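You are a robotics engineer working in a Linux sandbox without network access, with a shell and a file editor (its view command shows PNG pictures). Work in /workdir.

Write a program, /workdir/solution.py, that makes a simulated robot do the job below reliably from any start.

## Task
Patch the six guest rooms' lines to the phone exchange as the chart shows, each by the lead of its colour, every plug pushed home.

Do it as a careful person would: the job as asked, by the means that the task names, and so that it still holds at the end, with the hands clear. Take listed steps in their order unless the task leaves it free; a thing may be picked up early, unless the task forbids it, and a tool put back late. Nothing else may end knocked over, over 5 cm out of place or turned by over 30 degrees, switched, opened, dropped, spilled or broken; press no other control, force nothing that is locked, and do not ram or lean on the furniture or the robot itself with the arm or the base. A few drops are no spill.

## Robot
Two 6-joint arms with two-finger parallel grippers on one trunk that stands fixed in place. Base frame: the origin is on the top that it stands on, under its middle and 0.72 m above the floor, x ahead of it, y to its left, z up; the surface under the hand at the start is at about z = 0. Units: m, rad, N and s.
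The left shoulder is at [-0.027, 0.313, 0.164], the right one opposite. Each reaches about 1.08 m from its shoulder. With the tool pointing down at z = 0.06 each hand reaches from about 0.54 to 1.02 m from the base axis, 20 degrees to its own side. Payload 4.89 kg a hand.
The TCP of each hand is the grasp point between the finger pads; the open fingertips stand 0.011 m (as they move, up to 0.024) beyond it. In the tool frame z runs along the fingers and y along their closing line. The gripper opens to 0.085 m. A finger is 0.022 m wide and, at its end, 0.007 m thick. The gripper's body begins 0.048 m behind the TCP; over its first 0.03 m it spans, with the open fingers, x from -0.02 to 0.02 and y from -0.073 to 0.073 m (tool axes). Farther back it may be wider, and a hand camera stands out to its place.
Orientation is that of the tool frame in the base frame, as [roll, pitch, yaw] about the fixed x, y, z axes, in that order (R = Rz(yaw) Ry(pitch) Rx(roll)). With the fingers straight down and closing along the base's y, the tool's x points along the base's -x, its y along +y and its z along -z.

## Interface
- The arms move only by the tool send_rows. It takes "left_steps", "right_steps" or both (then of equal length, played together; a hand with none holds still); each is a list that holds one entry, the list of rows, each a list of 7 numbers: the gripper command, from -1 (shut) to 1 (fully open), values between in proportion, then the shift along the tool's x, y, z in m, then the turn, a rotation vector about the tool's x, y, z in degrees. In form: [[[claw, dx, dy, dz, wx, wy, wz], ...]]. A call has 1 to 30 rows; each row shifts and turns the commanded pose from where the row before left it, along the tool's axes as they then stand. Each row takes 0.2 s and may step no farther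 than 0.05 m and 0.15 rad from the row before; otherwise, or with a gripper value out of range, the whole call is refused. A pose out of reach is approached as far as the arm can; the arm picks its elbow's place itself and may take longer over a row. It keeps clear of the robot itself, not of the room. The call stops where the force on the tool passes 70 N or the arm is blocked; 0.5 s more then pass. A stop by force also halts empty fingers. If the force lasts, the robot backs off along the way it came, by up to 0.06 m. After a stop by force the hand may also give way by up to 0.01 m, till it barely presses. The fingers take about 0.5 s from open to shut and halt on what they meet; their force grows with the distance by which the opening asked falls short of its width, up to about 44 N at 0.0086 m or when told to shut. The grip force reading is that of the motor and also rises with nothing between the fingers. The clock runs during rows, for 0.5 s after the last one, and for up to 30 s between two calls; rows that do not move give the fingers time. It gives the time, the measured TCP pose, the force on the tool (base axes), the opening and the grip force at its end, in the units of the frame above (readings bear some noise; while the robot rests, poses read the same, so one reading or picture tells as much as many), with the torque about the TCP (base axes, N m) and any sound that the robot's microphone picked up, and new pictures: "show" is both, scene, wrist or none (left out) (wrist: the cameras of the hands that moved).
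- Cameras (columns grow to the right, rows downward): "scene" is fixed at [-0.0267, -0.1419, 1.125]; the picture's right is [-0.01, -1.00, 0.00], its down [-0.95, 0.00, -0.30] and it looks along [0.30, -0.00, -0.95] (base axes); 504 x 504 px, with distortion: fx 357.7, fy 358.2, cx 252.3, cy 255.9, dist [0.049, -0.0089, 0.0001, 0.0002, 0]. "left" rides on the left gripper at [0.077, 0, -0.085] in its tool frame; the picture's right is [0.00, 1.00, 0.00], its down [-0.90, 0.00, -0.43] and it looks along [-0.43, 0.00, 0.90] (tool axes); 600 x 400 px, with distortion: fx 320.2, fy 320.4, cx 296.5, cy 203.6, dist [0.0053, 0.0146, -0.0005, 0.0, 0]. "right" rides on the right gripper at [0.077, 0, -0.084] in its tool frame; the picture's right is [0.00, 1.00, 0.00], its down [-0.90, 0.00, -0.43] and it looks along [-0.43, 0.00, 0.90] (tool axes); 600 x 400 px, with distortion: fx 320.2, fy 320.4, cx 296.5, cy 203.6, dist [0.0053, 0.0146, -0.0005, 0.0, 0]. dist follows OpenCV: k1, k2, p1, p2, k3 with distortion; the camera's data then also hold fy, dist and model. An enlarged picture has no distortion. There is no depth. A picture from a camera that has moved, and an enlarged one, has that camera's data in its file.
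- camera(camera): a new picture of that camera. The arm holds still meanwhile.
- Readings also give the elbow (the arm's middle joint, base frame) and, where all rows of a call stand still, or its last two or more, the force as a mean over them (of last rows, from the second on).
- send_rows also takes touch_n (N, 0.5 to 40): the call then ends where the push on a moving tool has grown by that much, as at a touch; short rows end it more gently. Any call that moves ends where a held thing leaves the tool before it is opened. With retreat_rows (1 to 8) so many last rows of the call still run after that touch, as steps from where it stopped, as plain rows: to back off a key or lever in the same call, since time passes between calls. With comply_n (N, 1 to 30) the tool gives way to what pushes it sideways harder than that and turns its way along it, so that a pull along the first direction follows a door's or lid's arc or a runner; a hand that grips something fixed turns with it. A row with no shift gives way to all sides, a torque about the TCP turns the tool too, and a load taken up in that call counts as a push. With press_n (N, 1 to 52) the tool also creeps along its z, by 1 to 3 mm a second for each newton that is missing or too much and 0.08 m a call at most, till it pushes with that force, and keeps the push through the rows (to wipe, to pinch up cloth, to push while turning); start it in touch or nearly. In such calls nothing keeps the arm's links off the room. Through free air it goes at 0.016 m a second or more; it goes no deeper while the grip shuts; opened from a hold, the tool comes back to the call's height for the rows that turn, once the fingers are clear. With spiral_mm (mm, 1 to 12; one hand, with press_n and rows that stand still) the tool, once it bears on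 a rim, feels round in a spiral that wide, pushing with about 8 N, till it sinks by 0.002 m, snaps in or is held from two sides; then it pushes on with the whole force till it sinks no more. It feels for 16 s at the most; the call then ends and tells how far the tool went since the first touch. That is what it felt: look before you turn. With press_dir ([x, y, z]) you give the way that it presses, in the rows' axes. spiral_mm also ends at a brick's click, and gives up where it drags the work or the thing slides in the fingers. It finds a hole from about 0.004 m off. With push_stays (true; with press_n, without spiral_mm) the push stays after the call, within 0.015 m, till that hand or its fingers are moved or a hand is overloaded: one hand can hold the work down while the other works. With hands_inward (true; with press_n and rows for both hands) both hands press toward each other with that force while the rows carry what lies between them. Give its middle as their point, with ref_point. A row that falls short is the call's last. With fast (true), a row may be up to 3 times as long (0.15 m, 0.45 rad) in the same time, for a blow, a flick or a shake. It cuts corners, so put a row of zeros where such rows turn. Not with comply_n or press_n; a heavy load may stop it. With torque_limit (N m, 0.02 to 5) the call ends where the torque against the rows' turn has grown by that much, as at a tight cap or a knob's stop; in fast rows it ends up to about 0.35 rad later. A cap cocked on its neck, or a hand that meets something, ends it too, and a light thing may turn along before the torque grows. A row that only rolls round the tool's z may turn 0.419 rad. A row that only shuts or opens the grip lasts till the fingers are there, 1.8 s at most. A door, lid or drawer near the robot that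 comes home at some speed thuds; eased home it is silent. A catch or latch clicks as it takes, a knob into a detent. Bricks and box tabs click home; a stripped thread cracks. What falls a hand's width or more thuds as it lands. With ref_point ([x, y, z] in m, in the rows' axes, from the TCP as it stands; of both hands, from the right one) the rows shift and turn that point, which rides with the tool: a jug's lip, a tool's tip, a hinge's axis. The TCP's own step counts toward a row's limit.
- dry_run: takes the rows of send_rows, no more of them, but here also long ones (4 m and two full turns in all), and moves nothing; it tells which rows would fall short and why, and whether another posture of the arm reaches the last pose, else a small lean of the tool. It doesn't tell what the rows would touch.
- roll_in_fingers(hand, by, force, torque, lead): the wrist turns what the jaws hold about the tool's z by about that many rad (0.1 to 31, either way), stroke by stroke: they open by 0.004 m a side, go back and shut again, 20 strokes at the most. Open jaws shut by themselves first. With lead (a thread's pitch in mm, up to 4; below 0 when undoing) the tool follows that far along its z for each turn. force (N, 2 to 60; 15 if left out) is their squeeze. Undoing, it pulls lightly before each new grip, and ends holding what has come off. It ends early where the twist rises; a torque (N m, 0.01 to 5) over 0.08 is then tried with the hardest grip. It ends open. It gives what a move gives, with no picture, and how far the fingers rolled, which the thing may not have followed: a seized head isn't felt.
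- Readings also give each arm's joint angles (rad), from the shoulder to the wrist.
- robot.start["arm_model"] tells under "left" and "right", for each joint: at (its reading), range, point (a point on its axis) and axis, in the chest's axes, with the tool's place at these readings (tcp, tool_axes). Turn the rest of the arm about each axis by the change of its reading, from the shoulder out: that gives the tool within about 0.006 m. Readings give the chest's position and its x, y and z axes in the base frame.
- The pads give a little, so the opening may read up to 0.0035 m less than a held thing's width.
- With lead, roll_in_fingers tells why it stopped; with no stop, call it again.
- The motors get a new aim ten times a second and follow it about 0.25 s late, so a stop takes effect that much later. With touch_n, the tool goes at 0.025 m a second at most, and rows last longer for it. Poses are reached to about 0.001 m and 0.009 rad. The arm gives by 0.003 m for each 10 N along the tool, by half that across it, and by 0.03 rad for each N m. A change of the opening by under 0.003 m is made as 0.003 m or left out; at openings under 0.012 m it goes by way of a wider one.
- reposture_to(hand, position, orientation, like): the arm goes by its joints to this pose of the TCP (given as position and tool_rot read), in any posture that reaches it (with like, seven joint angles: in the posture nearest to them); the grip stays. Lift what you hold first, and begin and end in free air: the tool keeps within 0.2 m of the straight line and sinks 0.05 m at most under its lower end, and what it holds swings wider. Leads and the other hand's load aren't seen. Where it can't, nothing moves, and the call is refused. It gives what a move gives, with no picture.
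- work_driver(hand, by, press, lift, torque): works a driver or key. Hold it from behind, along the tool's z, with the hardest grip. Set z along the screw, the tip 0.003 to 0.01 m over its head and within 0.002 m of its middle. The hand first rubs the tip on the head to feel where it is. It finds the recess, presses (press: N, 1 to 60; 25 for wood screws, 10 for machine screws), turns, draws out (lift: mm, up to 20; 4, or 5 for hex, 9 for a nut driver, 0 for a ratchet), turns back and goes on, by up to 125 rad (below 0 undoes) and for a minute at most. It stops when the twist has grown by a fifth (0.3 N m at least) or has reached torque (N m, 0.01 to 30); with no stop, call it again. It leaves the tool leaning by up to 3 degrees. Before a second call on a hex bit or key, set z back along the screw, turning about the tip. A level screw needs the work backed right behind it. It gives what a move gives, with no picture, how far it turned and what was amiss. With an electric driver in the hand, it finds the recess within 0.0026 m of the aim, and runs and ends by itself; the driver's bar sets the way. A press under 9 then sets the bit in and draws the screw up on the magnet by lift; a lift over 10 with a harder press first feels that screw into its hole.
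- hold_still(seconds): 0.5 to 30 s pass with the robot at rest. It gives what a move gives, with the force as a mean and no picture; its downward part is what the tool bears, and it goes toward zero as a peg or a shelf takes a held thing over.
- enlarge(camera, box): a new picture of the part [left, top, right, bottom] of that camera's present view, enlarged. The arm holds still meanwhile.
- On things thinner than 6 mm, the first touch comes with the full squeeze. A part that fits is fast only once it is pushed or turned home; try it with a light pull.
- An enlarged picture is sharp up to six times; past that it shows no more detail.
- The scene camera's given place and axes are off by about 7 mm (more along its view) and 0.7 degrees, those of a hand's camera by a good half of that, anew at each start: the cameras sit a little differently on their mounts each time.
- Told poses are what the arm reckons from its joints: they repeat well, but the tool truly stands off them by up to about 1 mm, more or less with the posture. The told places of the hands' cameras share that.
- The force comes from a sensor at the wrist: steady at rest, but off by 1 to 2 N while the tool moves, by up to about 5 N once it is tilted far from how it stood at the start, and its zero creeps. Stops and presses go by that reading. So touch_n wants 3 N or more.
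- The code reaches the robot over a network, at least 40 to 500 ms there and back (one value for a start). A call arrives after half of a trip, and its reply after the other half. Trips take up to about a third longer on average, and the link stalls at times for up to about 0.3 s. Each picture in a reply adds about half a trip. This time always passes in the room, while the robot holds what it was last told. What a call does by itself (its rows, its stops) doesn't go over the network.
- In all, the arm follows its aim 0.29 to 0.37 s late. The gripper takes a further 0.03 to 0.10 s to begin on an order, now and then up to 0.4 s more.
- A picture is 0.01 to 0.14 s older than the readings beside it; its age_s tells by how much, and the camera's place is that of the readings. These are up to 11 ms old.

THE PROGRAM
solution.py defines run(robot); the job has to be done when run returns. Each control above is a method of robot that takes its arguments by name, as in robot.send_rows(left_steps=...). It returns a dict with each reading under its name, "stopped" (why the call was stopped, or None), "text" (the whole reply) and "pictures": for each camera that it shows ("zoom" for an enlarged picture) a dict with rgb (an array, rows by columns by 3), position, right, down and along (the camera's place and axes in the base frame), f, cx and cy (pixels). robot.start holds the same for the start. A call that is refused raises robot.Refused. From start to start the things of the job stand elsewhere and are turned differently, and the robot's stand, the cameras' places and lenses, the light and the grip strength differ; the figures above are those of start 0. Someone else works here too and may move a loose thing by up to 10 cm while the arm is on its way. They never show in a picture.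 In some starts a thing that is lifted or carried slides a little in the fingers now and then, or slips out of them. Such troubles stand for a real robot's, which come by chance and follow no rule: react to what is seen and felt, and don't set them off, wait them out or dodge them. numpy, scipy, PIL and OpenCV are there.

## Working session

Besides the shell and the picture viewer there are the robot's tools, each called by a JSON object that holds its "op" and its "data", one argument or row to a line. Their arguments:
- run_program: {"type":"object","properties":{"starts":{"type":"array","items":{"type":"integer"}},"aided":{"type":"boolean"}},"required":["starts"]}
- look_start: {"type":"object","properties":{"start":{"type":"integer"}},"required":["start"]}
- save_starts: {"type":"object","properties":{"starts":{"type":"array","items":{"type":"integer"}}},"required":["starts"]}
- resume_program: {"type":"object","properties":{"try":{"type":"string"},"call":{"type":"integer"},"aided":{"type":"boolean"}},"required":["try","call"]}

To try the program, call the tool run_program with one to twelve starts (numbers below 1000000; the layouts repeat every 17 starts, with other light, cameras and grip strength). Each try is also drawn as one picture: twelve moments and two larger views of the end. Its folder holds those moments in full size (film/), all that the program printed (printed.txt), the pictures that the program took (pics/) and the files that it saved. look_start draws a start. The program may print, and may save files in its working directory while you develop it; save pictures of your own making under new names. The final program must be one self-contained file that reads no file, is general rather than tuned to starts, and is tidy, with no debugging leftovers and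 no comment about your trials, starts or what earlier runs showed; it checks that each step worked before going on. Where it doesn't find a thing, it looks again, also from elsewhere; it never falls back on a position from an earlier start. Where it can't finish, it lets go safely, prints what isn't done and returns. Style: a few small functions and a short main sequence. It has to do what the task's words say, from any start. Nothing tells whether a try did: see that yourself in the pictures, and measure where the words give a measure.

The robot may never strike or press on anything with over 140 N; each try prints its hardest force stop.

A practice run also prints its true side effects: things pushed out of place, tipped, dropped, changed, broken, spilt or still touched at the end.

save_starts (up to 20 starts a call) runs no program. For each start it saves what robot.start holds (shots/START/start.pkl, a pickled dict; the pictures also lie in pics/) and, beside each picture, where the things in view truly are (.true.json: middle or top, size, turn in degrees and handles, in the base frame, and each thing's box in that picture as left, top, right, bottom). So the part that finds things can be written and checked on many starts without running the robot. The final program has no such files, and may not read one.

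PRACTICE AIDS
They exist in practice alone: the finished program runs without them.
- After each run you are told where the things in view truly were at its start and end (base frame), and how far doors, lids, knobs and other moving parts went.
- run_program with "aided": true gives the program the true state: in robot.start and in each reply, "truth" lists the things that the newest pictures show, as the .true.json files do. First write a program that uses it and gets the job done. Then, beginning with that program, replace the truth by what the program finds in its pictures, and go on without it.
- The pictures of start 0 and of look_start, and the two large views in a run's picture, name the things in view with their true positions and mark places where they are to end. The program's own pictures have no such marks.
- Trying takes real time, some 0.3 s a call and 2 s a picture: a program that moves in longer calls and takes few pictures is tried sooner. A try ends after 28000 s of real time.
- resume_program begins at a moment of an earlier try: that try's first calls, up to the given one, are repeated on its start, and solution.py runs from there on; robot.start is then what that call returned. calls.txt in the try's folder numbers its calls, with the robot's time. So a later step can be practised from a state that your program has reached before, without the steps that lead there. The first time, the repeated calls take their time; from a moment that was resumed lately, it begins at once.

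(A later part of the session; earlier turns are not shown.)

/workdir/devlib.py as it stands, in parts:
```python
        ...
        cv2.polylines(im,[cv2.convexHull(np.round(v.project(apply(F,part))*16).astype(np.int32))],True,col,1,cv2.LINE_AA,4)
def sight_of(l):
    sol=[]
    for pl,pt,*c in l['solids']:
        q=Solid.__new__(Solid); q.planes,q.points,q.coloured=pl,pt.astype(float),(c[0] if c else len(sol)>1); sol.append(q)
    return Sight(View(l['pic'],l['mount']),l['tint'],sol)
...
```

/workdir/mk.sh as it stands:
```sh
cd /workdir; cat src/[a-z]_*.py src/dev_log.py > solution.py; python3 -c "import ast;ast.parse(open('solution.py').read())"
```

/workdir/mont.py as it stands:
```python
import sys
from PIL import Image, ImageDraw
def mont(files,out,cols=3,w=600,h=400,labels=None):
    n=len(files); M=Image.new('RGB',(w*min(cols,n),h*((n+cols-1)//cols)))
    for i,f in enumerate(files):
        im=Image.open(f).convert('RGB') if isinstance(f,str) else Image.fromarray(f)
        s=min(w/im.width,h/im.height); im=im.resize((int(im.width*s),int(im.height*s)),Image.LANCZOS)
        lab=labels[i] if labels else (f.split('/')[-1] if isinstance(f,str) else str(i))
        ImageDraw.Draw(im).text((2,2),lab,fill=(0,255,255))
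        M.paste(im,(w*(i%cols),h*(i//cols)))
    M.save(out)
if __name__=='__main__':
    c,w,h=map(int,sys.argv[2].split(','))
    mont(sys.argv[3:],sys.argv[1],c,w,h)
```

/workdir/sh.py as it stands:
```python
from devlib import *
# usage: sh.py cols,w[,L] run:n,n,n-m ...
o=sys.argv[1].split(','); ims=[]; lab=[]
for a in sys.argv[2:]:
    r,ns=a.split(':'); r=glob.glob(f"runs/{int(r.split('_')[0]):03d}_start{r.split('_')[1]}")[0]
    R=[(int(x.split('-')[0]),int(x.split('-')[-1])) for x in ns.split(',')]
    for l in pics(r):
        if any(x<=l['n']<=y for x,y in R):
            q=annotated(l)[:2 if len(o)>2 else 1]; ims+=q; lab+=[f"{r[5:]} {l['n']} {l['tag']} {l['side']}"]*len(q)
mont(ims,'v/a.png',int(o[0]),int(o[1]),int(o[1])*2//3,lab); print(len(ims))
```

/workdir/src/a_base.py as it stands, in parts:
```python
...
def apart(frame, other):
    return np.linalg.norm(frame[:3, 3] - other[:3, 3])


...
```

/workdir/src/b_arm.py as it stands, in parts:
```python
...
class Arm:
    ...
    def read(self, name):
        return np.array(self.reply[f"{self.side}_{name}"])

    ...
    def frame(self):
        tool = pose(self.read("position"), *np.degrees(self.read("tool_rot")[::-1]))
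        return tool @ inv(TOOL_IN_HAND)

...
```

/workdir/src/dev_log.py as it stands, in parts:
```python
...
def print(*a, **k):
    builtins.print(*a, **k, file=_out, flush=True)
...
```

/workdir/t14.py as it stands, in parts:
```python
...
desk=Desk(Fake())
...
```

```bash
            print(f'{COLOURS[colour]} -> {jack}  call {desk.arms[0].robot.n} t {desk.arms[0].robot.state["time"]}')  # DEV
            plugs = loose_plugs(desk, colour)
            desk.overview = plugs[0].sight
            grasp = hover_over(desk, plugs, jack)
            take(desk, grasp)
            if plug_in(desk, grasp, jack):
                seat = jack.frame(grasp.arm)[:3, 3]
                trail = grasp.plug.frame[:3, 3] - seat
                desk.last_seen[colour] = seat + trail * min(1, 0.22 / np.linalg.norm(trail)) - [0.03, 0, 0]
                desk.seated.add(jack)
                return True
            lay_down(desk, grasp, jack)
        except Trouble as trouble:
            print(f"Trying the {COLOURS[colour]} lead for {jack} again: {trouble}.")
            set_down(desk)
    return False


def patch(desk, colour):
    """Connect a lead's two ends, first at the box on whose side it lies."""
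    side = desk.local(desk.last_seen.get(colour, desk.middle[:3, 3]))[1]
    jacks = [jack for jack in ALL_JACKS if desk.wanted[jack] == colour and jack not in desk.seated]
    all(connect(desk, jack) for jack in (jacks if side > 0 else jacks[::-1]))


def inspect(desk):
    """Look at all the jacks from above and strike off those whose plug is not home."""
    for box in (GUESTS, EXCHANGE):
        sight = desk.survey(apply(desk.arms[0].boxes[box], (-0.02, 0, 0)), 0.09, 0.28, 5)
        arm = next(iter(desk.working))
        for jack in [jack for jack in ALL_JACKS if jack.box == box and jack in desk.seated and sight]:
            seat = jack.frame(arm)
            plug = sight.fit_plug(desk.wanted[jack], seat[:3, 3], [yaw_of(seat)])
            top = np.mean(sight.label_at(apply(seat, block(range(-8, 13), range(-6, 7), [7]) * MM)) == plug.colour)
            print('inspect', jack, COLOURS[plug.colour], round(plug.score, 2), round(top, 2), ((inv(seat) @ plug.frame)[:2, 3] * 1e3).round(1))  # DEV


def run(robot):
    robot = Tap(robot)  # DEV
    desk = Desk(robot)
    robot.desk = desk  # DEV
    get_to_know(desk)
    order = order_leads(desk)
    for _ in range(2):
        for colour in order:
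            patch(desk, colour)
    inspect(desk)
    desk.survey(apply(desk.middle, (-0.06, 0, 0)), 0.17)  # DEV
    for arm in list(desk.working):
        desk.park(arm)
    print('LEFT', [str(j) for j in ALL_JACKS if j not in desk.seated], robot.n, robot.state['time'])  # DEV
E
python3 - <<'E'
def sub(f,a,b,n=1):
    s=open(f).read(); assert a in s,(f,a); open(f,'w').write(s.replace(a,b,n))
sub('/workdir/src/a_base.py','import itertools','import functools\nimport itertools')
sub('/workdir/src/e_leads.py','''        return self.score > 0.55
''','''        return bool(self.score > 0.55)

    @functools.cached_property
    def solid(self):
        return Solid(apply(self.frame, [*NOSE, *BODY, *BOOT]))
''')
f='/workdir/src/dev_log.py'
sub(f,", solids=[(q.planes, q.points.astype(np.float32)) for q in s.desk.solids])",")")
sub(f,'''        T = [pose(t['centre'], t['yaw']+90) @ shift(-.004) for t in s.truth or [] if COLOURS[plug.colour]+' phone' in t['name'] and 'yaw' in t]
        if not T: return ''
        d = inv(min(T, key=lambda F: apart(F, plug.frame))) @ plug.frame
        return 'err ' + str(np.r_[d[:3, 3]*1e3, yaw_of(d)].round(1))''','''        T = [t for t in s.truth or [] if COLOURS[plug.colour]+' phone' in t['name'] and 'yaw' in t]
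        if not T: return ''
        t = min(T, key=lambda t: np.linalg.norm(t['centre'] - plug.frame[:3, 3]))
        return 'true ' + str((apply(inv(plug.frame), t['centre'])*1e3 - [4.8, 0, 0]).round(1)) + f" {t.get('tilt')}"''')
sub('/workdir/devlib.py','''            out.append(l)
''','''            elif out and out[-1]['n']==l['n']:
                l.pop('tag'); out[-1].update(l); continue
            else: continue
            out.append(l)
''')
sub('/workdir/devlib.py','''    for pl,pt in l['solids']:
        q=Solid.__new__(Solid); q.planes,q.points=pl,pt; sol.append(q)''','''    for pl,pt,*c in l['solids']:
        q=Solid.__new__(Solid); q.planes,q.points,q.coloured=pl,pt.astype(float),(c[0] if c else len(sol)>1); sol.append(q)''')
E
sh mk.sh; cat > t14.py <<'E'
from devlib import *
# offline smoke test with a fake robot built on logged pictures
L=pics('011_start0')
st=pickle.load(open('shots/0/start.pkl','rb'))
class Fake:
    Refused=KeyError; start=st; tag=''; n=0; state={'time':0}
    def camera(s,camera): return {'pictures':{camera:st['pictures'][camera]}}
    def dry_run(s,**k): return {'text':''}
    def note(s,**k): pass
desk=Desk(Fake())
err=[]
for l in L:
    a=desk.arms[l['side']=='right']
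    if 'hand' in l and a.joints(l['hand']) is not None: err.append(a.joints(l['hand'])[3]-l['state'][l['side']+'_elbow'])
print(len(err),len(L),np.abs(err).max(0)*1e3)
l=[x for x in L if x['n']==84][0]
for a in desk.arms: a.boxes=l['boxes']; a.reply=l['state']; a.table_tint=l['tint']
desk.middle=l['boxes'][0]@shift(y=-BOX_SPACING/2); desk.solids=[box_solid(b) for b in l['boxes']]+[chart_solid(desk.middle@shift(.18))]
t=time.time(); learn_reach(desk,desk.arms[0]); learn_reach(desk,desk.arms[1]); print('reach',time.time()-t)
t=time.time(); S=desk.see(desk.arms[0],View(l['pic'],l['mount'])); print('see',time.time()-t,[(COLOURS[p.colour],round(p.score,2)) for p in S.plugs])
P=[p for p in S.plugs if p.colour==4]; j=Jack(0,5)
t=time.time(); G=sorted(grasps(desk,P,j),key=lambda g:g.cost); print('grasps',time.time()-t,len(G))
for g in G[:6]+[g for g in G if g.by_cord][:4]: print(round(g.cost,2),g.arm.side,place_of(g.frame)*[1e3,1e3,1e3,1,1,1],g.gap,g.fits_jack,g.by_cord)
desk.overview=S
t=time.time(); F=sorted(free_spots(desk,P[0],j),key=lambda s:s[1]); print('spots',time.time()-t,len(F))
for s,c in F[:4]: print(round(c,2),desk.local(s[:3,3])*1e3,yaw_of(s))
E
python3 t14.py
```

```text
84 86 [26.15 26.55 13.67]
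reach left ['012345', '012345', '012345', '012345', '012345', '012345', '012345', '012345', '012345', '012345', '012345', '012345']
reach right ['012345', '012345', '012345', '012345', '012345', '012345', '012345', '012345', '012345', '012345', '012345', '012345']
reach 0.9961931705474854
see 0.8038053512573242 [('yellow', np.float64(0.87)), ('purple', np.float64(0.82)), ('purple', np.float64(0.91))]
grasps 2.397218704223633 1204
3.96 left [302.13 142.56   7.     9.     0.     0.  ] 0.02 True False
3.96 right [302.13 142.56   7.     9.     0.     0.  ] 0.02 True False
4.21 left [299.16 142.09   7.     9.     7.    -0.  ] 0.02 True False
4.21 right [299.16 142.09   7.     9.     7.    -0.  ] 0.02 True False
4.5 left [295.21 141.47   7.     9.    15.     0.  ] 0.02 True False
4.5 right [295.21 141.47   7.     9.    15.     0.  ] 0.02 True False
7.15 left [270.08 103.79   3.3    7.1    0.     0.  ] 0.018000000000000002 False True
7.15 right [270.08 103.79   3.3    7.1    0.     0.  ] 0.018000000000000002 False True
7.15 left [269.95 103.79   3.3    7.2    0.     0.  ] 0.018000000000000002 False True
7.15 right [269.95 103.79   3.3    7.2    0.     0.  ] 0.018000000000000002 False True
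spots 0.20871949195861816 230
0.2 [-100.  270.    7.] -5.46493565746492
0.2 [ 20. 390.   7.] 24.428698054008883
0.2 [-20. 390.   7.] 24.464090587925533
0.21 [-80. 360.   7.] 17.017226560494596
```

```bash
cd /workdir && cat > ed.py <<'E'
def sub(f,a,b,n=1):
    f=f if '/' in f or f.endswith('.py') else __import__('glob').glob(f'/workdir/src/{f}*.py')[0]
    s=open(f).read(); assert a in s,(f,a); open(f,'w').write(s.replace(a,b,n))
E
python3 - <<'E'
from ed import sub
sub('g_','''    other_end = [*seats, plug.frame[:3, 3]][0]
''','''    twins = [other.frame[:3, 3] for other in desk.overview.plugs
             if other.colour == plug.colour and other.is_clear and apart(other.frame, plug.frame) > 0.012]
    other_end = [*seats, *twins, plug.frame[:3, 3]][0]
''')
E
sed -i 's/np.abs(err).max(0)\*1e3/np.percentile(np.abs(err),[50,90],axis=0)*1e3/' t14.py; python3 t14.py | sed -n '1,2p;17,22p'; sh mk.sh
```

```text
84 86 [[ 5.32  7.86  0.95]
 [ 9.21 17.24  4.56]]
7.15 right [269.95 103.79   3.3    7.2    0.     0.  ] 0.018000000000000002 False True
spots 0.1770493984222412 230
0.17 [-80. 330.   7.] 18.106589670114285
0.18 [-60. 360.   7.] 25.588846231461886
0.2 [ -0. 390.   7.] 33.035710258892834
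0.2 [-100.  300.    7.] 10.624333108766656
```

{"op": "run_program", "data": {
  "starts": [0,1,2,3,5,6,7,11],
  "aided": true
}}

```text
start 0: the program ran to its end; ended at 970 s after 596 calls; force stops 0; side effects: none; picture: runs/015_start0/film.png
truly, at the start (base frame, m): red patch lead middle [0.367, -0.47, 0.003]; red phone plug middle [0.491, -0.455, 0.007], turned -94.0 degrees; red phone plug middle [0.489, -0.489, 0.007], turned -94.0 degrees; yellow patch lead middle [0.204, 0.278, 0.003]; yellow phone plug middle [0.317, 0.334, 0.007], turned -72.0 degrees; yellow phone plug middle [0.327, 0.301, 0.007], turned -72.0 degrees; green patch lead middle [0.234, -0.487, 0.003]; green phone plug middle [0.343, -0.423, 0.007], turned -72.0 degrees; green phone plug middle [0.356, -0.455, 0.007], turned -67.0 degrees; blue patch lead middle [0.371, 0.198, 0.003]; blue phone plug middle [0.475, 0.265, 0.007], turned -58.0 degrees; blue phone plug middle [0.493, 0.236, 0.007], turned -58.0 degrees; white patch lead middle [0.22, -0.561, 0.004]; white phone plug middle [0.338, -0.614, 0.007], turned -122.0 degrees; white phone plug middle [0.314, -0.639, 0.007], turned -116.0 degrees; purple patch lead middle [0.186, 0.111, 0.003]
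truly, at the end (base frame, m): red patch lead middle [0.211, -0.104, 0.016]; red phone plug middle [0.294, -0.213, 0.03], turned -90.0 degrees; red phone plug middle [0.294, 0.057, 0.03], turned -89.0 degrees; yellow patch lead middle [0.195, -0.079, 0.019]; yellow phone plug middle [0.294, -0.177, 0.03], turned -90.0 degrees; yellow phone plug middle [0.294, 0.021, 0.03], turned -90.0 degrees; green patch lead middle [0.236, -0.168, 0.021]; green phone plug middle [0.294, -0.015, 0.03], turned -90.0 degrees; green phone plug middle [0.294, -0.321, 0.03], turned -91.0 degrees; blue patch lead middle [0.193, -0.151, 0.02]; blue phone plug middle [0.294, -0.249, 0.03], turned -90.0 degrees; blue phone plug middle [0.294, -0.051, 0.03], turned -90.0 degrees; white patch lead middle [0.221, -0.218, 0.014]; white phone plug middle [0.294, -0.357, 0.03], turned -91.0 degrees; white phone plug middle [0.294, -0.087, 0.03], turned -90.0 degrees; purple patch lead middle [0.2, -0.216, 0.022]

start 1: the program ran to its end; ended at 1493 s after 879 calls; force stops 0; side effects: none; picture: runs/015_start1/film.png
truly, at the start (base frame, m): red patch lead middle [0.341, -0.225, 0.003]; red phone plug middle [0.465, -0.242, 0.007], turned -105.0 degrees; red phone plug middle [0.456, -0.274, 0.007], turned -105.0 degrees; yellow patch lead middle [0.385, 0.519, 0.007]; yellow phone plug middle [0.509, 0.521, 0.007], turned -95.0 degrees; yellow phone plug middle [0.505, 0.487, 0.007], turned -95.0 degrees; green patch lead middle [0.36, -0.156, 0.003]; green phone plug middle [0.481, -0.121, 0.007], turned -82.0 degrees; green phone plug middle [0.486, -0.155, 0.007], turned -82.0 degrees; blue patch lead middle [0.295, 0.534, 0.003]; blue phone plug middle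 [0.421, 0.519, 0.007], turned -100.0 degrees; blue phone plug middle [0.411, 0.491, 0.007], turned -100.0 degrees; white patch lead middle [0.189, -0.312, 0.003]; white phone plug middle [0.311, -0.342, 0.007], turned -112.0 degrees; white phone plug middle [0.299, -0.374, 0.007], turned -112.0 degrees; purple patch lead middle [0.283, 0.461, 0.003]
truly, at the end (base frame, m): red patch lead middle [0.223, 0.173, 0.021]; red phone plug middle [0.294, 0.037, 0.03], turned -91.0 degrees; red phone plug middle [0.294, 0.307, 0.03], turned -92.0 degrees; yellow patch lead middle [0.198, 0.145, 0.025]; yellow phone plug middle [0.294, 0.073, 0.03], turned -90.0 degrees; yellow phone plug middle [0.295, 0.271, 0.03], turned -89.0 degrees; green patch lead middle [0.213, 0.082, 0.02]; green phone plug middle [0.294, -0.071, 0.03], turned -91.0 degrees; green phone plug middle [0.294, 0.235, 0.03], turned -89.0 degrees; blue patch lead middle [0.198, 0.094, 0.031]; blue phone plug middle [0.294, 0.001, 0.03], turned -90.0 degrees; blue phone plug middle [0.295, 0.199, 0.03], turned -90.0 degrees; white patch lead middle [0.213, 0.027, 0.015]; white phone plug middle [0.294, -0.107, 0.03], turned -91.0 degrees; white phone plug middle [0.294, 0.162, 0.03], turned -89.0 degrees; purple patch lead middle [0.197, 0.075, 0.027]

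start 2: the program ran to its end; ended at 1074 s after 575 calls; force stops 0; side effects: none; picture: runs/015_start2/film.png
truly, at the start (base frame, m): red patch lead middle [0.343, -0.238, 0.003]; red phone plug middle [0.463, -0.274, 0.007], turned -115.0 degrees; red phone plug middle [0.449, -0.305, 0.007], turned -115.0 degrees; yellow patch lead middle [0.399, 0.466, 0.003]; yellow phone plug middle [0.517, 0.489, 0.007], turned -75.0 degrees; yellow phone plug middle [0.526, 0.456, 0.007], turned -75.0 degrees; green patch lead middle [0.363, -0.203, 0.005]; green phone plug middle [0.474, -0.161, 0.007], turned -124.0 degrees; green phone plug middle [0.455, -0.189, 0.007], turned -124.0 degrees; blue patch lead middle [0.33, 0.385, 0.003]; blue phone plug middle [0.438, 0.434, 0.007], turned -57.0 degrees; blue phone plug middle [0.456, 0.405, 0.007], turned -57.0 degrees; white patch lead middle [0.235, -0.326, 0.003]; white phone plug middle [0.357, -0.359, 0.007], turned -113.0 degrees; white phone plug middle [0.344, -0.39, 0.007], turned -113.0 degrees; purple patch lead middle [0.258, 0.333, 0.003]
truly, at the end (base frame, m): red patch lead middle [0.214, 0.122, 0.016]; red phone plug middle [0.294, -0.013, 0.03], turned -91.0 degrees; red phone plug middle [0.295, 0.257, 0.03], turned -90.0 degrees; yellow patch lead middle [0.194, 0.124, 0.017]; yellow phone plug middle [0.294, 0.023, 0.03], turned -90.0 degrees; yellow phone plug middle [0.295, 0.221, 0.03], turned -90.0 degrees; green patch lead middle [0.234, 0.028, 0.016]; green phone plug middle [0.294, -0.121, 0.03], turned -91.0 degrees; green phone plug middle [0.294, 0.185, 0.03], turned -90.0 degrees; blue patch lead middle [0.195, 0.047, 0.015]; blue phone plug middle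 [0.294, -0.049, 0.03], turned -90.0 degrees; blue phone plug middle [0.295, 0.149, 0.03], turned -90.0 degrees; white patch lead middle [0.211, -0.022, 0.014]; white phone plug middle [0.294, -0.157, 0.03], turned -91.0 degrees; white phone plug middle [0.294, 0.113, 0.03], turned -90.0 degrees; purple patch lead middle [0.188, -0.004, 0.015]

start 3: the program ran to its end; ended at 1016 s after 601 calls; force stops 0; side effects: none; picture: runs/015_start3/film.png
truly, at the start (base frame, m): red patch lead middle [0.218, -0.208, 0.003]; red phone plug middle [0.344, -0.206, 0.007], turned -97.0 degrees; red phone plug middle [0.34, -0.24, 0.007], turned -97.0 degrees; yellow patch lead middle [0.182, 0.61, 0.003]; yellow phone plug middle [0.306, 0.63, 0.007], turned -89.0 degrees; yellow phone plug middle [0.307, 0.596, 0.007], turned -89.0 degrees; green patch lead middle [0.257, -0.092, 0.003]; green phone plug middle [0.378, -0.126, 0.007], turned -114.0 degrees; green phone plug middle [0.364, -0.158, 0.007], turned -114.0 degrees; blue patch lead middle [0.4, 0.409, 0.003]; blue phone plug middle [0.522, 0.438, 0.007], turned -84.0 degrees; blue phone plug middle [0.526, 0.405, 0.007], turned -84.0 degrees; white patch lead middle [0.372, -0.269, 0.003]; white phone plug middle [0.497, -0.254, 0.007], turned -91.0 degrees; white phone plug middle [0.496, -0.288, 0.007], turned -91.0 degrees; purple patch lead middle [0.258, 0.524, 0.003]
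truly, at the end (base frame, m): red patch lead middle [0.216, 0.222, 0.016]; red phone plug middle [0.294, 0.087, 0.03], turned -90.0 degrees; red phone plug middle [0.294, 0.357, 0.03], turned -89.0 degrees; yellow patch lead middle [0.193, 0.222, 0.016]; yellow phone plug middle [0.294, 0.123, 0.03], turned -90.0 degrees; yellow phone plug middle [0.294, 0.321, 0.03], turned -89.0 degrees; green patch lead middle [0.238, 0.135, 0.017]; green phone plug middle [0.295, 0.285, 0.03], turned -90.0 degrees; green phone plug middle [0.294, -0.021, 0.03], turned -91.0 degrees; blue patch lead middle [0.193, 0.15, 0.018]; blue phone plug middle [0.294, 0.051, 0.03], turned -90.0 degrees; blue phone plug middle [0.295, 0.249, 0.03], turned -90.0 degrees; white patch lead middle [0.21, 0.078, 0.015]; white phone plug middle [0.294, -0.057, 0.03], turned -90.0 degrees; white phone plug middle [0.294, 0.213, 0.03], turned -89.0 degrees; purple patch lead middle [0.187, 0.097, 0.016]

start 5: the program ran to its end; ended at 1110 s after 620 calls; force stops 0; side effects: none; picture: runs/015_start5/film.png
truly, at the start (base frame, m): red patch lead middle [0.365, -0.203, 0.007]; red phone plug middle [0.489, -0.202, 0.007], turned -96.0 degrees; red phone plug middle [0.485, -0.236, 0.007], turned -96.0 degrees; yellow patch lead middle [0.411, 0.509, 0.009]; yellow phone plug middle [0.532, 0.475, 0.007], turned -115.0 degrees; yellow phone plug middle [0.517, 0.444, 0.007], turned -115.0 degrees; green patch lead middle [0.241, -0.17, 0.003]; blue patch lead middle [0.293, 0.475, 0.004]; blue phone plug middle [0.402, 0.538, 0.007], turned -68.0 degrees; blue phone plug middle [0.414, 0.506, 0.007], turned -67.0 degrees; white patch lead middle [0.18, -0.275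, 0.003]; white phone plug middle [0.3, -0.278, 0.007], turned -98.0 degrees; white phone plug middle [0.305, -0.313, 0.007], turned -105.0 degrees; purple patch lead middle [0.392, 0.438, 0.003]; purple phone plug middle [0.5, 0.373, 0.007], turned -129.0 degrees; purple phone plug middle [0.479, 0.347, 0.007], turned -129.0 degrees
truly, at the end (base frame, m): red patch lead middle [0.234, 0.22, 0.012]; red phone plug middle [0.294, 0.357, 0.03], turned -89.0 degrees; red phone plug middle [0.294, 0.087, 0.03], turned -91.0 degrees; yellow patch lead middle [0.194, 0.222, 0.014]; yellow phone plug middle [0.294, 0.123, 0.03], turned -90.0 degrees; yellow phone plug middle [0.294, 0.321, 0.03], turned -89.0 degrees; green patch lead middle [0.236, 0.134, 0.019]; green phone plug middle [0.294, 0.285, 0.03], turned -90.0 degrees; green phone plug middle [0.294, -0.021, 0.03], turned -91.0 degrees; blue patch lead middle [0.194, 0.15, 0.018]; blue phone plug middle [0.294, 0.051, 0.03], turned -90.0 degrees; blue phone plug middle [0.294, 0.249, 0.03], turned -90.0 degrees; white patch lead middle [0.211, 0.079, 0.015]; white phone plug middle [0.294, -0.056, 0.03], turned -92.0 degrees; white phone plug middle [0.294, 0.213, 0.03], turned -89.0 degrees; purple patch lead middle [0.187, 0.099, 0.017]

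start 6: the program ran to its end; ended at 1060 s after 644 calls; force stops 0; side effects: none; picture: runs/015_start6/film.png
truly, at the start (base frame, m): red patch lead middle [0.388, -0.096, 0.033]; red phone plug middle [0.503, -0.1, 0.007], turned -99.0 degrees; red phone plug middle [0.498, -0.133, 0.007], turned -98.0 degrees; yellow patch lead middle [0.389, 0.487, 0.003]; yellow phone plug middle [0.496, 0.531, 0.007], turned -57.0 degrees; yellow phone plug middle [0.515, 0.503, 0.007], turned -57.0 degrees; green phone plug middle [0.413, -0.142, 0.007], turned -73.0 degrees; green phone plug middle [0.423, -0.175, 0.007], turned -73.0 degrees; blue patch lead middle [0.296, 0.534, 0.003]; blue phone plug middle [0.418, 0.564, 0.007], turned -84.0 degrees; blue phone plug middle [0.421, 0.53, 0.007], turned -84.0 degrees; purple patch lead middle [0.282, 0.445, 0.003]; purple phone plug middle [0.408, 0.452, 0.007], turned -95.0 degrees; purple phone plug middle [0.405, 0.418, 0.007], turned -95.0 degrees; carton of cable clips middle [0.575, -0.375, 0.03], turned -90.0 degrees; patch chart middle [0.596, 0.214, 0.133], turned -92.0 degrees
truly, at the end (base frame, m): red patch lead middle [0.236, 0.216, 0.018]; red phone plug middle [0.294, 0.087, 0.03], turned -90.0 degrees; red phone plug middle [0.294, 0.356, 0.03], turned -88.0 degrees; yellow patch lead middle [0.239, 0.266, 0.027]; yellow phone plug middle [0.294, 0.123, 0.03], turned -90.0 degrees; yellow phone plug middle [0.294, 0.321, 0.03], turned -90.0 degrees; green patch lead middle [0.221, 0.133, 0.017]; green phone plug middle [0.294, -0.021, 0.03], turned -90.0 degrees; green phone plug middle [0.294, 0.285, 0.03], turned -90.0 degrees; blue patch lead middle [0.193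, 0.151, 0.015]; blue phone plug middle [0.294, 0.051, 0.03], turned -90.0 degrees; blue phone plug middle [0.294, 0.249, 0.03], turned -89.0 degrees; white patch lead middle [0.213, 0.077, 0.016]; white phone plug middle [0.294, -0.057, 0.03], turned -90.0 degrees; white phone plug middle [0.294, 0.213, 0.03], turned -89.0 degrees; purple patch lead middle [0.219, 0.125, 0.018]

start 7: the program ran to its end; ended at 942 s after 592 calls; force stops 0; side effects: none; picture: runs/015_start7/film.png
truly, at the start (base frame, m): red patch lead middle [0.294, -0.518, 0.003]; red phone plug middle [0.417, -0.494, 0.007], turned -86.0 degrees; red phone plug middle [0.42, -0.528, 0.007], turned -86.0 degrees; yellow patch lead middle [0.4, 0.229, 0.003]; yellow phone plug middle [0.525, 0.221, 0.007], turned -102.0 degrees; yellow phone plug middle [0.518, 0.188, 0.007], turned -102.0 degrees; green patch lead middle [0.358, -0.4, 0.003]; green phone plug middle [0.481, -0.367, 0.007], turned -101.0 degrees; green phone plug middle [0.474, -0.4, 0.007], turned -101.0 degrees; blue patch lead middle [0.164, 0.188, 0.003]; blue phone plug middle [0.278, 0.242, 0.007], turned -72.0 degrees; blue phone plug middle [0.288, 0.209, 0.007], turned -72.0 degrees; white patch lead middle [0.196, -0.591, 0.003]; white phone plug middle [0.322, -0.588, 0.007], turned -96.0 degrees; white phone plug middle [0.318, -0.622, 0.007], turned -96.0 degrees; purple patch lead middle [0.312, 0.172, 0.003]
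truly, at the end (base frame, m): red patch lead middle [0.212, -0.078, 0.016]; red phone plug middle [0.294, -0.213, 0.03], turned -90.0 degrees; red phone plug middle [0.294, 0.057, 0.03], turned -90.0 degrees; yellow patch lead middle [0.194, -0.078, 0.018]; yellow phone plug middle [0.294, -0.177, 0.03], turned -90.0 degrees; yellow phone plug middle [0.294, 0.021, 0.03], turned -90.0 degrees; green patch lead middle [0.224, -0.168, 0.018]; green phone plug middle [0.294, -0.321, 0.03], turned -91.0 degrees; green phone plug middle [0.294, -0.015, 0.03], turned -89.0 degrees; blue patch lead middle [0.195, -0.15, 0.016]; blue phone plug middle [0.294, -0.249, 0.03], turned -90.0 degrees; blue phone plug middle [0.294, -0.051, 0.03], turned -90.0 degrees; white patch lead middle [0.21, -0.222, 0.016]; white phone plug middle [0.294, -0.357, 0.03], turned -91.0 degrees; white phone plug middle [0.294, -0.087, 0.03], turned -90.0 degrees; purple patch lead middle [0.197, -0.207, 0.016]

start 11: the program ran to its end; ended at 2101 s after 2018 calls; force stops 0; side effects: phones red lead is still touched; phones yellow lead is still touched; picture: runs/015_start11/film.png
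truly, at the start (base frame, m): red patch lead middle [0.253, -0.238, 0.003]; red phone plug middle [0.374, -0.211, 0.007], turned -81.0 degrees; red phone plug middle [0.38, -0.244, 0.007], turned -81.0 degrees; yellow patch lead middle [0.281, 0.539, 0.003]; yellow phone plug middle [0.403, 0.569, 0.007], turned -84.0 degrees; yellow phone plug middle [0.407, 0.535, 0.007], turned -84.0 degrees; green patch lead middle [0.042, -0.121, 0.003]; green phone plug middle [0.167, -0.107, 0.007], turned -91.0 degrees; green phone plug middle [0.166, -0.141, 0.007], turned -91.0 degrees; blue patch lead middle [0.311, 0.488, 0.004]; blue phone plug middle [0.438, 0.5, 0.007], turned -88.0 degrees; blue phone plug middle [0.433, 0.466, 0.007], turned -90.0 degrees; white patch lead middle [0.16, -0.286, 0.003]; white phone plug middle [0.284, -0.264, 0.007], turned -87.0 degrees; white phone plug middle [0.285, -0.298, 0.007], turned -87.0 degrees; purple patch lead middle [0.287, 0.425, 0.003]
truly, at the end (base frame, m): red patch lead middle [0.09, -0.015, 0.013]; red phone plug middle [0.194, 0.086, 0.03], turned -88.0 degrees; red phone plug middle [0.1, -0.139, 0.01], turned 39.0 degrees; yellow patch lead middle [0.062, 0.318, 0.007]; yellow phone plug middle [0.167, 0.296, 0.007], turned -116.0 degrees; yellow phone plug middle [0.193, 0.32, 0.03], turned -87.0 degrees; green patch lead middle [0.138, 0.123, 0.011]; green phone plug middle [0.194, -0.021, 0.03], turned -92.0 degrees; green phone plug middle [0.194, 0.284, 0.03], turned -88.0 degrees; blue patch lead middle [0.096, 0.151, 0.014]; blue phone plug middle [0.194, 0.051, 0.03], turned -91.0 degrees; blue phone plug middle [0.194, 0.249, 0.03], turned -89.0 degrees; white patch lead middle [0.121,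 0.08, 0.014]; white phone plug middle [0.194, -0.057, 0.03], turned -91.0 degrees; white phone plug middle [0.194, 0.213, 0.03], turned -90.0 degrees; purple patch lead middle [0.087, 0.096, 0.017]
```

```bash
cd /workdir && cat > lg.py <<'E'
import sys,re,glob
# condensed log: only attempts that were not plain successes (or all with -a)
full='-a' in sys.argv
for a in [x for x in sys.argv[1:] if x[0]!='-']:
  for d in sorted(glob.glob('runs/%03d_start%s'%(int(a.split('_')[0]),(a.split('_')+['*'])[1])),key=lambda d:int(d.split('start')[1])):
    T=open(d+'/out.txt').read(); print('==',d)
    parts=re.split(r'\n(?=\w+ -> )',T)
    for l in parts[0].split('\n'):
        if '!!' in l or '-r' in sys.argv and l.startswith('reach'): print(l[:170])
    for p in parts[1:]:
        L=[re.sub(' +',' ',l.strip()) for l in p.split('\n') if not l.startswith(('    push','inspect')) and l.strip()]
        s=' | '.join(L)
        s=re.sub(r'the force on the tool changed by as much[^|]*','touch ',s); s=re.sub(r'\(the readings are[^|]*','',s); s=re.sub(r'Trying the .*? again: ','T: ',s)
        s=re.sub(r'\["?\'?stopped in row \d+ \(\w+ hand\): ','',s).replace('exchange ','').replace('room ','').replace('. ',' ').replace('.]',']').replace('[ ','[').replace('grasp ','').replace('score ','')
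        s=re.sub(r' t [\d.]+','',s).replace(' -> ','>').replace(' call ','@')
        plain='in at 0.0 0.0' in s and '!!' not in s and 'T:' not in s
        if full or not plain: print(s[:420])
        elif 'LEFT' in s: print(s[s.index('LEFT'):])
E
python3 lg.py 15_0 15_1 15_2 15_3 15_5 15_6 15_7; grep -h ^reach runs/015_start{0,1,3,11}/out.txt
```

```text
== runs/015_start0
LEFT [] 596 970.3
== runs/015_start1
green>113@370 | right direct 0.87 [35 -266 7] [2 0 10] 0.02 true [0.2 0.3 -0 ] 90 | took 0.0156 36.8 | held 0.32 x -0.2 z -0.5 pitch 0.9 gap 0.0156 true [-0.1 -0.2 -1.2] 90 | in at 0.0 1.7
purple>D@429 | right cord 0.48 [-98 150 3] [51 0 0] 0.018000000000000002 | !! 461 touch | T: something is in the way of the fingers.
purple>D@462 | T: no hand fits around the lead.
purple>D@473 | right cord 0.41 [-88 162 3] [52 0 0] 0.018000000000000002 | took 0.0032 37.0 | !! 511 touch | T: the lead did not come up in the fingers.
purple>D@514 | right direct 0.68 [-51 206 7] [51 0 -10] 0.02 | !! 529 touch | T: something is in the way of the fingers.
purple>D@530 | right direct 0.70 [-53 203 8] [50 7 -10] 0.02 | !! 545 touch | T: something is in the way of the fingers.
purple>D@546 | right cord 0.71 [-67 186 3] [51 0 0] 0.018000000000000002 | took 0.0072 35.3 | !! 569 touch | T: the lead did not come up in the fingers.
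purple>D@572 | right cord 0.61 [-74 171 3] [49 0 0] 0.018000000000000002 | took 0.0028 36.8 | !! 589 touch | T: the lead did not come up in the fingers.
yellow>A@620 | left cord 0.82 [49 399 3] [30 0 0] 0.018000000000000002 true [-1.3 0.2 1 ] 84 | !! 626 touch | T: something is in the way of the fingers.
yellow>A@627 | left cord 0.84 [34 389 3] [27 0 0] 0.018000000000000002 true [-0.2 0.5 1 ] 84 | !! 633 touch | T: something is in the way of the fingers.
yellow>A@634 | left cord 0.83 [22 383 3] [22 0 0] 0.018000000000000002 true [-0.1 0.6 1 ] 84 | took 0.0024 37.1 | lay 0.2 0 [80 330 7] 39
blue>114@676 | left direct 0.84 [98 394 7] [-11 0 0] 0.026000000000000002 true [0.1 0.3 -0 ] 90 | !! 691 touch | T: something is in the way of the fingers.
blue>114@692 | left cord 0.90 [61 402 3] [-11 0 0] 0.018000000000000002 true [0.7 0.2 -0 ] 90 | took 0.0028 36.3 | lay 0.2 0 [60 330 7] -22
purple>D@761 | right direct 0.72 [-47 196 7] [45 0 -10] 0.02 | !! 773 touch | T: something is in the way of the fingers.
purple>D@774 | right direct 0.79 [-52 197 7] [47 0 0] 0.02 | !! 792 touch | T: something is in the way of the fingers.
purple>D@793 | right direct 0.80 [-54 198 7] [49 0 0] 0.02 | !! 811 touch | T: something is in the way of the fingers.
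LEFT [] 879 1492.8
== runs/015_start2
blue>C@470 | left direct 0.85 [124 381 7] [34 0 0] 0.026000000000000002 true [-0.1 0.3 -0 ] 90 | took 0.0 26.3 | T: the lead did not come up in the fingers.
LEFT [] 575 1073.8
== runs/015_start3
white>115@352 | T: no hand fits around the lead.
white>115@355 | T: no hand fits around the lead.
white>115@364 | T: no hand fits around the lead.
purple>D@441 | left direct 0.82 [-11 267 9] [38 15 -10] 0.02 | took 0.0151 28.7 | held 0.08 x -0.9 z 1.2 pitch -4.0 gap 0.0148 | in at 0.0 1.7
LEFT [] 601 1015.7
== runs/015_start5
red>111@258 | right direct 0.92 [102 -303 7] [-32 0 0] 0.02 true [-0.7 -0 0 ] 88 | took 0.0147 34.7 | !! 272 ['right hand out of reach, approached as far as the arm can: row 15 (row 15: the arm would meet the other arm; short by 0.003 m and 0.0 rad)'] | T: the lead caught or slipped on the way | !! 273 ['right hand out of reach, approached as far as the arm can: row 1 (row 1: the arm would meet the other arm; short b
purple>D@508 | left relay 0.87 [109 236 7] [-4 12 -0] 0.026000000000000002 true [-0.7 -0.5 -0 ] 90 | took 0.0154 35.0 | lay 2.5 0 [-100 -90 7] -30
LEFT [] 620 1109.4
== runs/015_start6
purple>D@404 | right relay 0.88 [-36 192 8] [43 -25 0] 0.026000000000000002 true [-1 0 -0] 90 | !! 415 touch | T: something is in the way of the fingers.
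purple>D@416 | right cord 0.78 [-51 162 3] [47 0 0] 0.018000000000000002 true [-110.9 -126.1 23 ] 91 | !! 427 touch | T: something is in the way of the fingers.
purple>D@428 | right direct 0.82 [-31 186 9] [45 0 -20] 0.02 true [-0.7 0.4 -0 ] 90 | !! 447 touch | T: something is in the way of the fingers.
purple>D@448 | right relay 0.86 [-28 180 10] [47 -38 0] 0.026000000000000002 true [-0.1 -0.4 -0 ] 90 | took 0.0151 41.8 | !! 468 touch | T: the lead did not come up in the fingers.
purple>D@471 | right relay 0.92 [-36 172 8] [47 -25 0] 0.026000000000000002 true [-1.6 0.4 -0 ] 90 | took 0.0151 41.4 | lay 0.8 0 [-120 150 7] 32
LEFT [] 644 1060.0
== runs/015_start7
LEFT [] 592 942.1
reach right ['012345', '012345', '012345', '012345', '012345', '012345', '012345', '012345', '012345', '012', '012345', '1245']
reach left ['012345', '012345', '012345', '012345', '012345', '012345', '012345', '012345', '012345', '012345', '012345', '012345']
reach right ['012345', '012345', '012345', '012345', '012345', '012345', '012345', '012345', '012345', '012345', '012345', '012345']
reach left ['012345', '01234', '012345', '012345', '012345', '012345', '012345', '012345', '012345', '012345', '012345', '012345']
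reach right ['012345', '012345', '012345', '012345', '012345', '012345', '012345', '012345', '012345', '012345', '012345', '012345']
reach left ['1245', '012345', '012', '012345', '012345', '012345', '012345', '012345', '012345', '012345', '012345', '012345']
reach right ['', '2345', '12345', '012345', '012345', '012345', '012345', '012345', '012345', '012345', '012345', '012345']
reach left ['', '', '', '45', '012345', '012345', '012345', '012345', '012345', '012345', '012345', '012345']
```

```bash
cd /workdir && ls -l --time-style=+%H:%M runs/015_start*/out.txt runs/015_start*/solution.py| awk '{print $6,$7}' | tr '\n' ' '; sed -i 's/^def sight_of(l):/def sight_of(l):/' devlib.py; python3 sh.py 4,450 15_1:425-435,455-460,505-530,770-812 15_6:404-470
```

```text
08:13 runs/015_start0/out.txt 07:49 runs/015_start0/solution.py 08:24 runs/015_start1/out.txt 07:49 runs/015_start1/solution.py 09:21 runs/015_start11/out.txt 07:49 runs/015_start11/solution.py 08:13 runs/015_start2/out.txt 07:49 runs/015_start2/solution.py 08:14 runs/015_start3/out.txt 07:49 runs/015_start3/solution.py 08:16 runs/015_start5/out.txt 07:49 runs/015_start5/solution.py 08:15 runs/015_start6/out.txt 07:49 runs/015_start6/solution.py 08:12 runs/015_start7/out.txt 07:49 runs/015_start7/solution.py 16
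```

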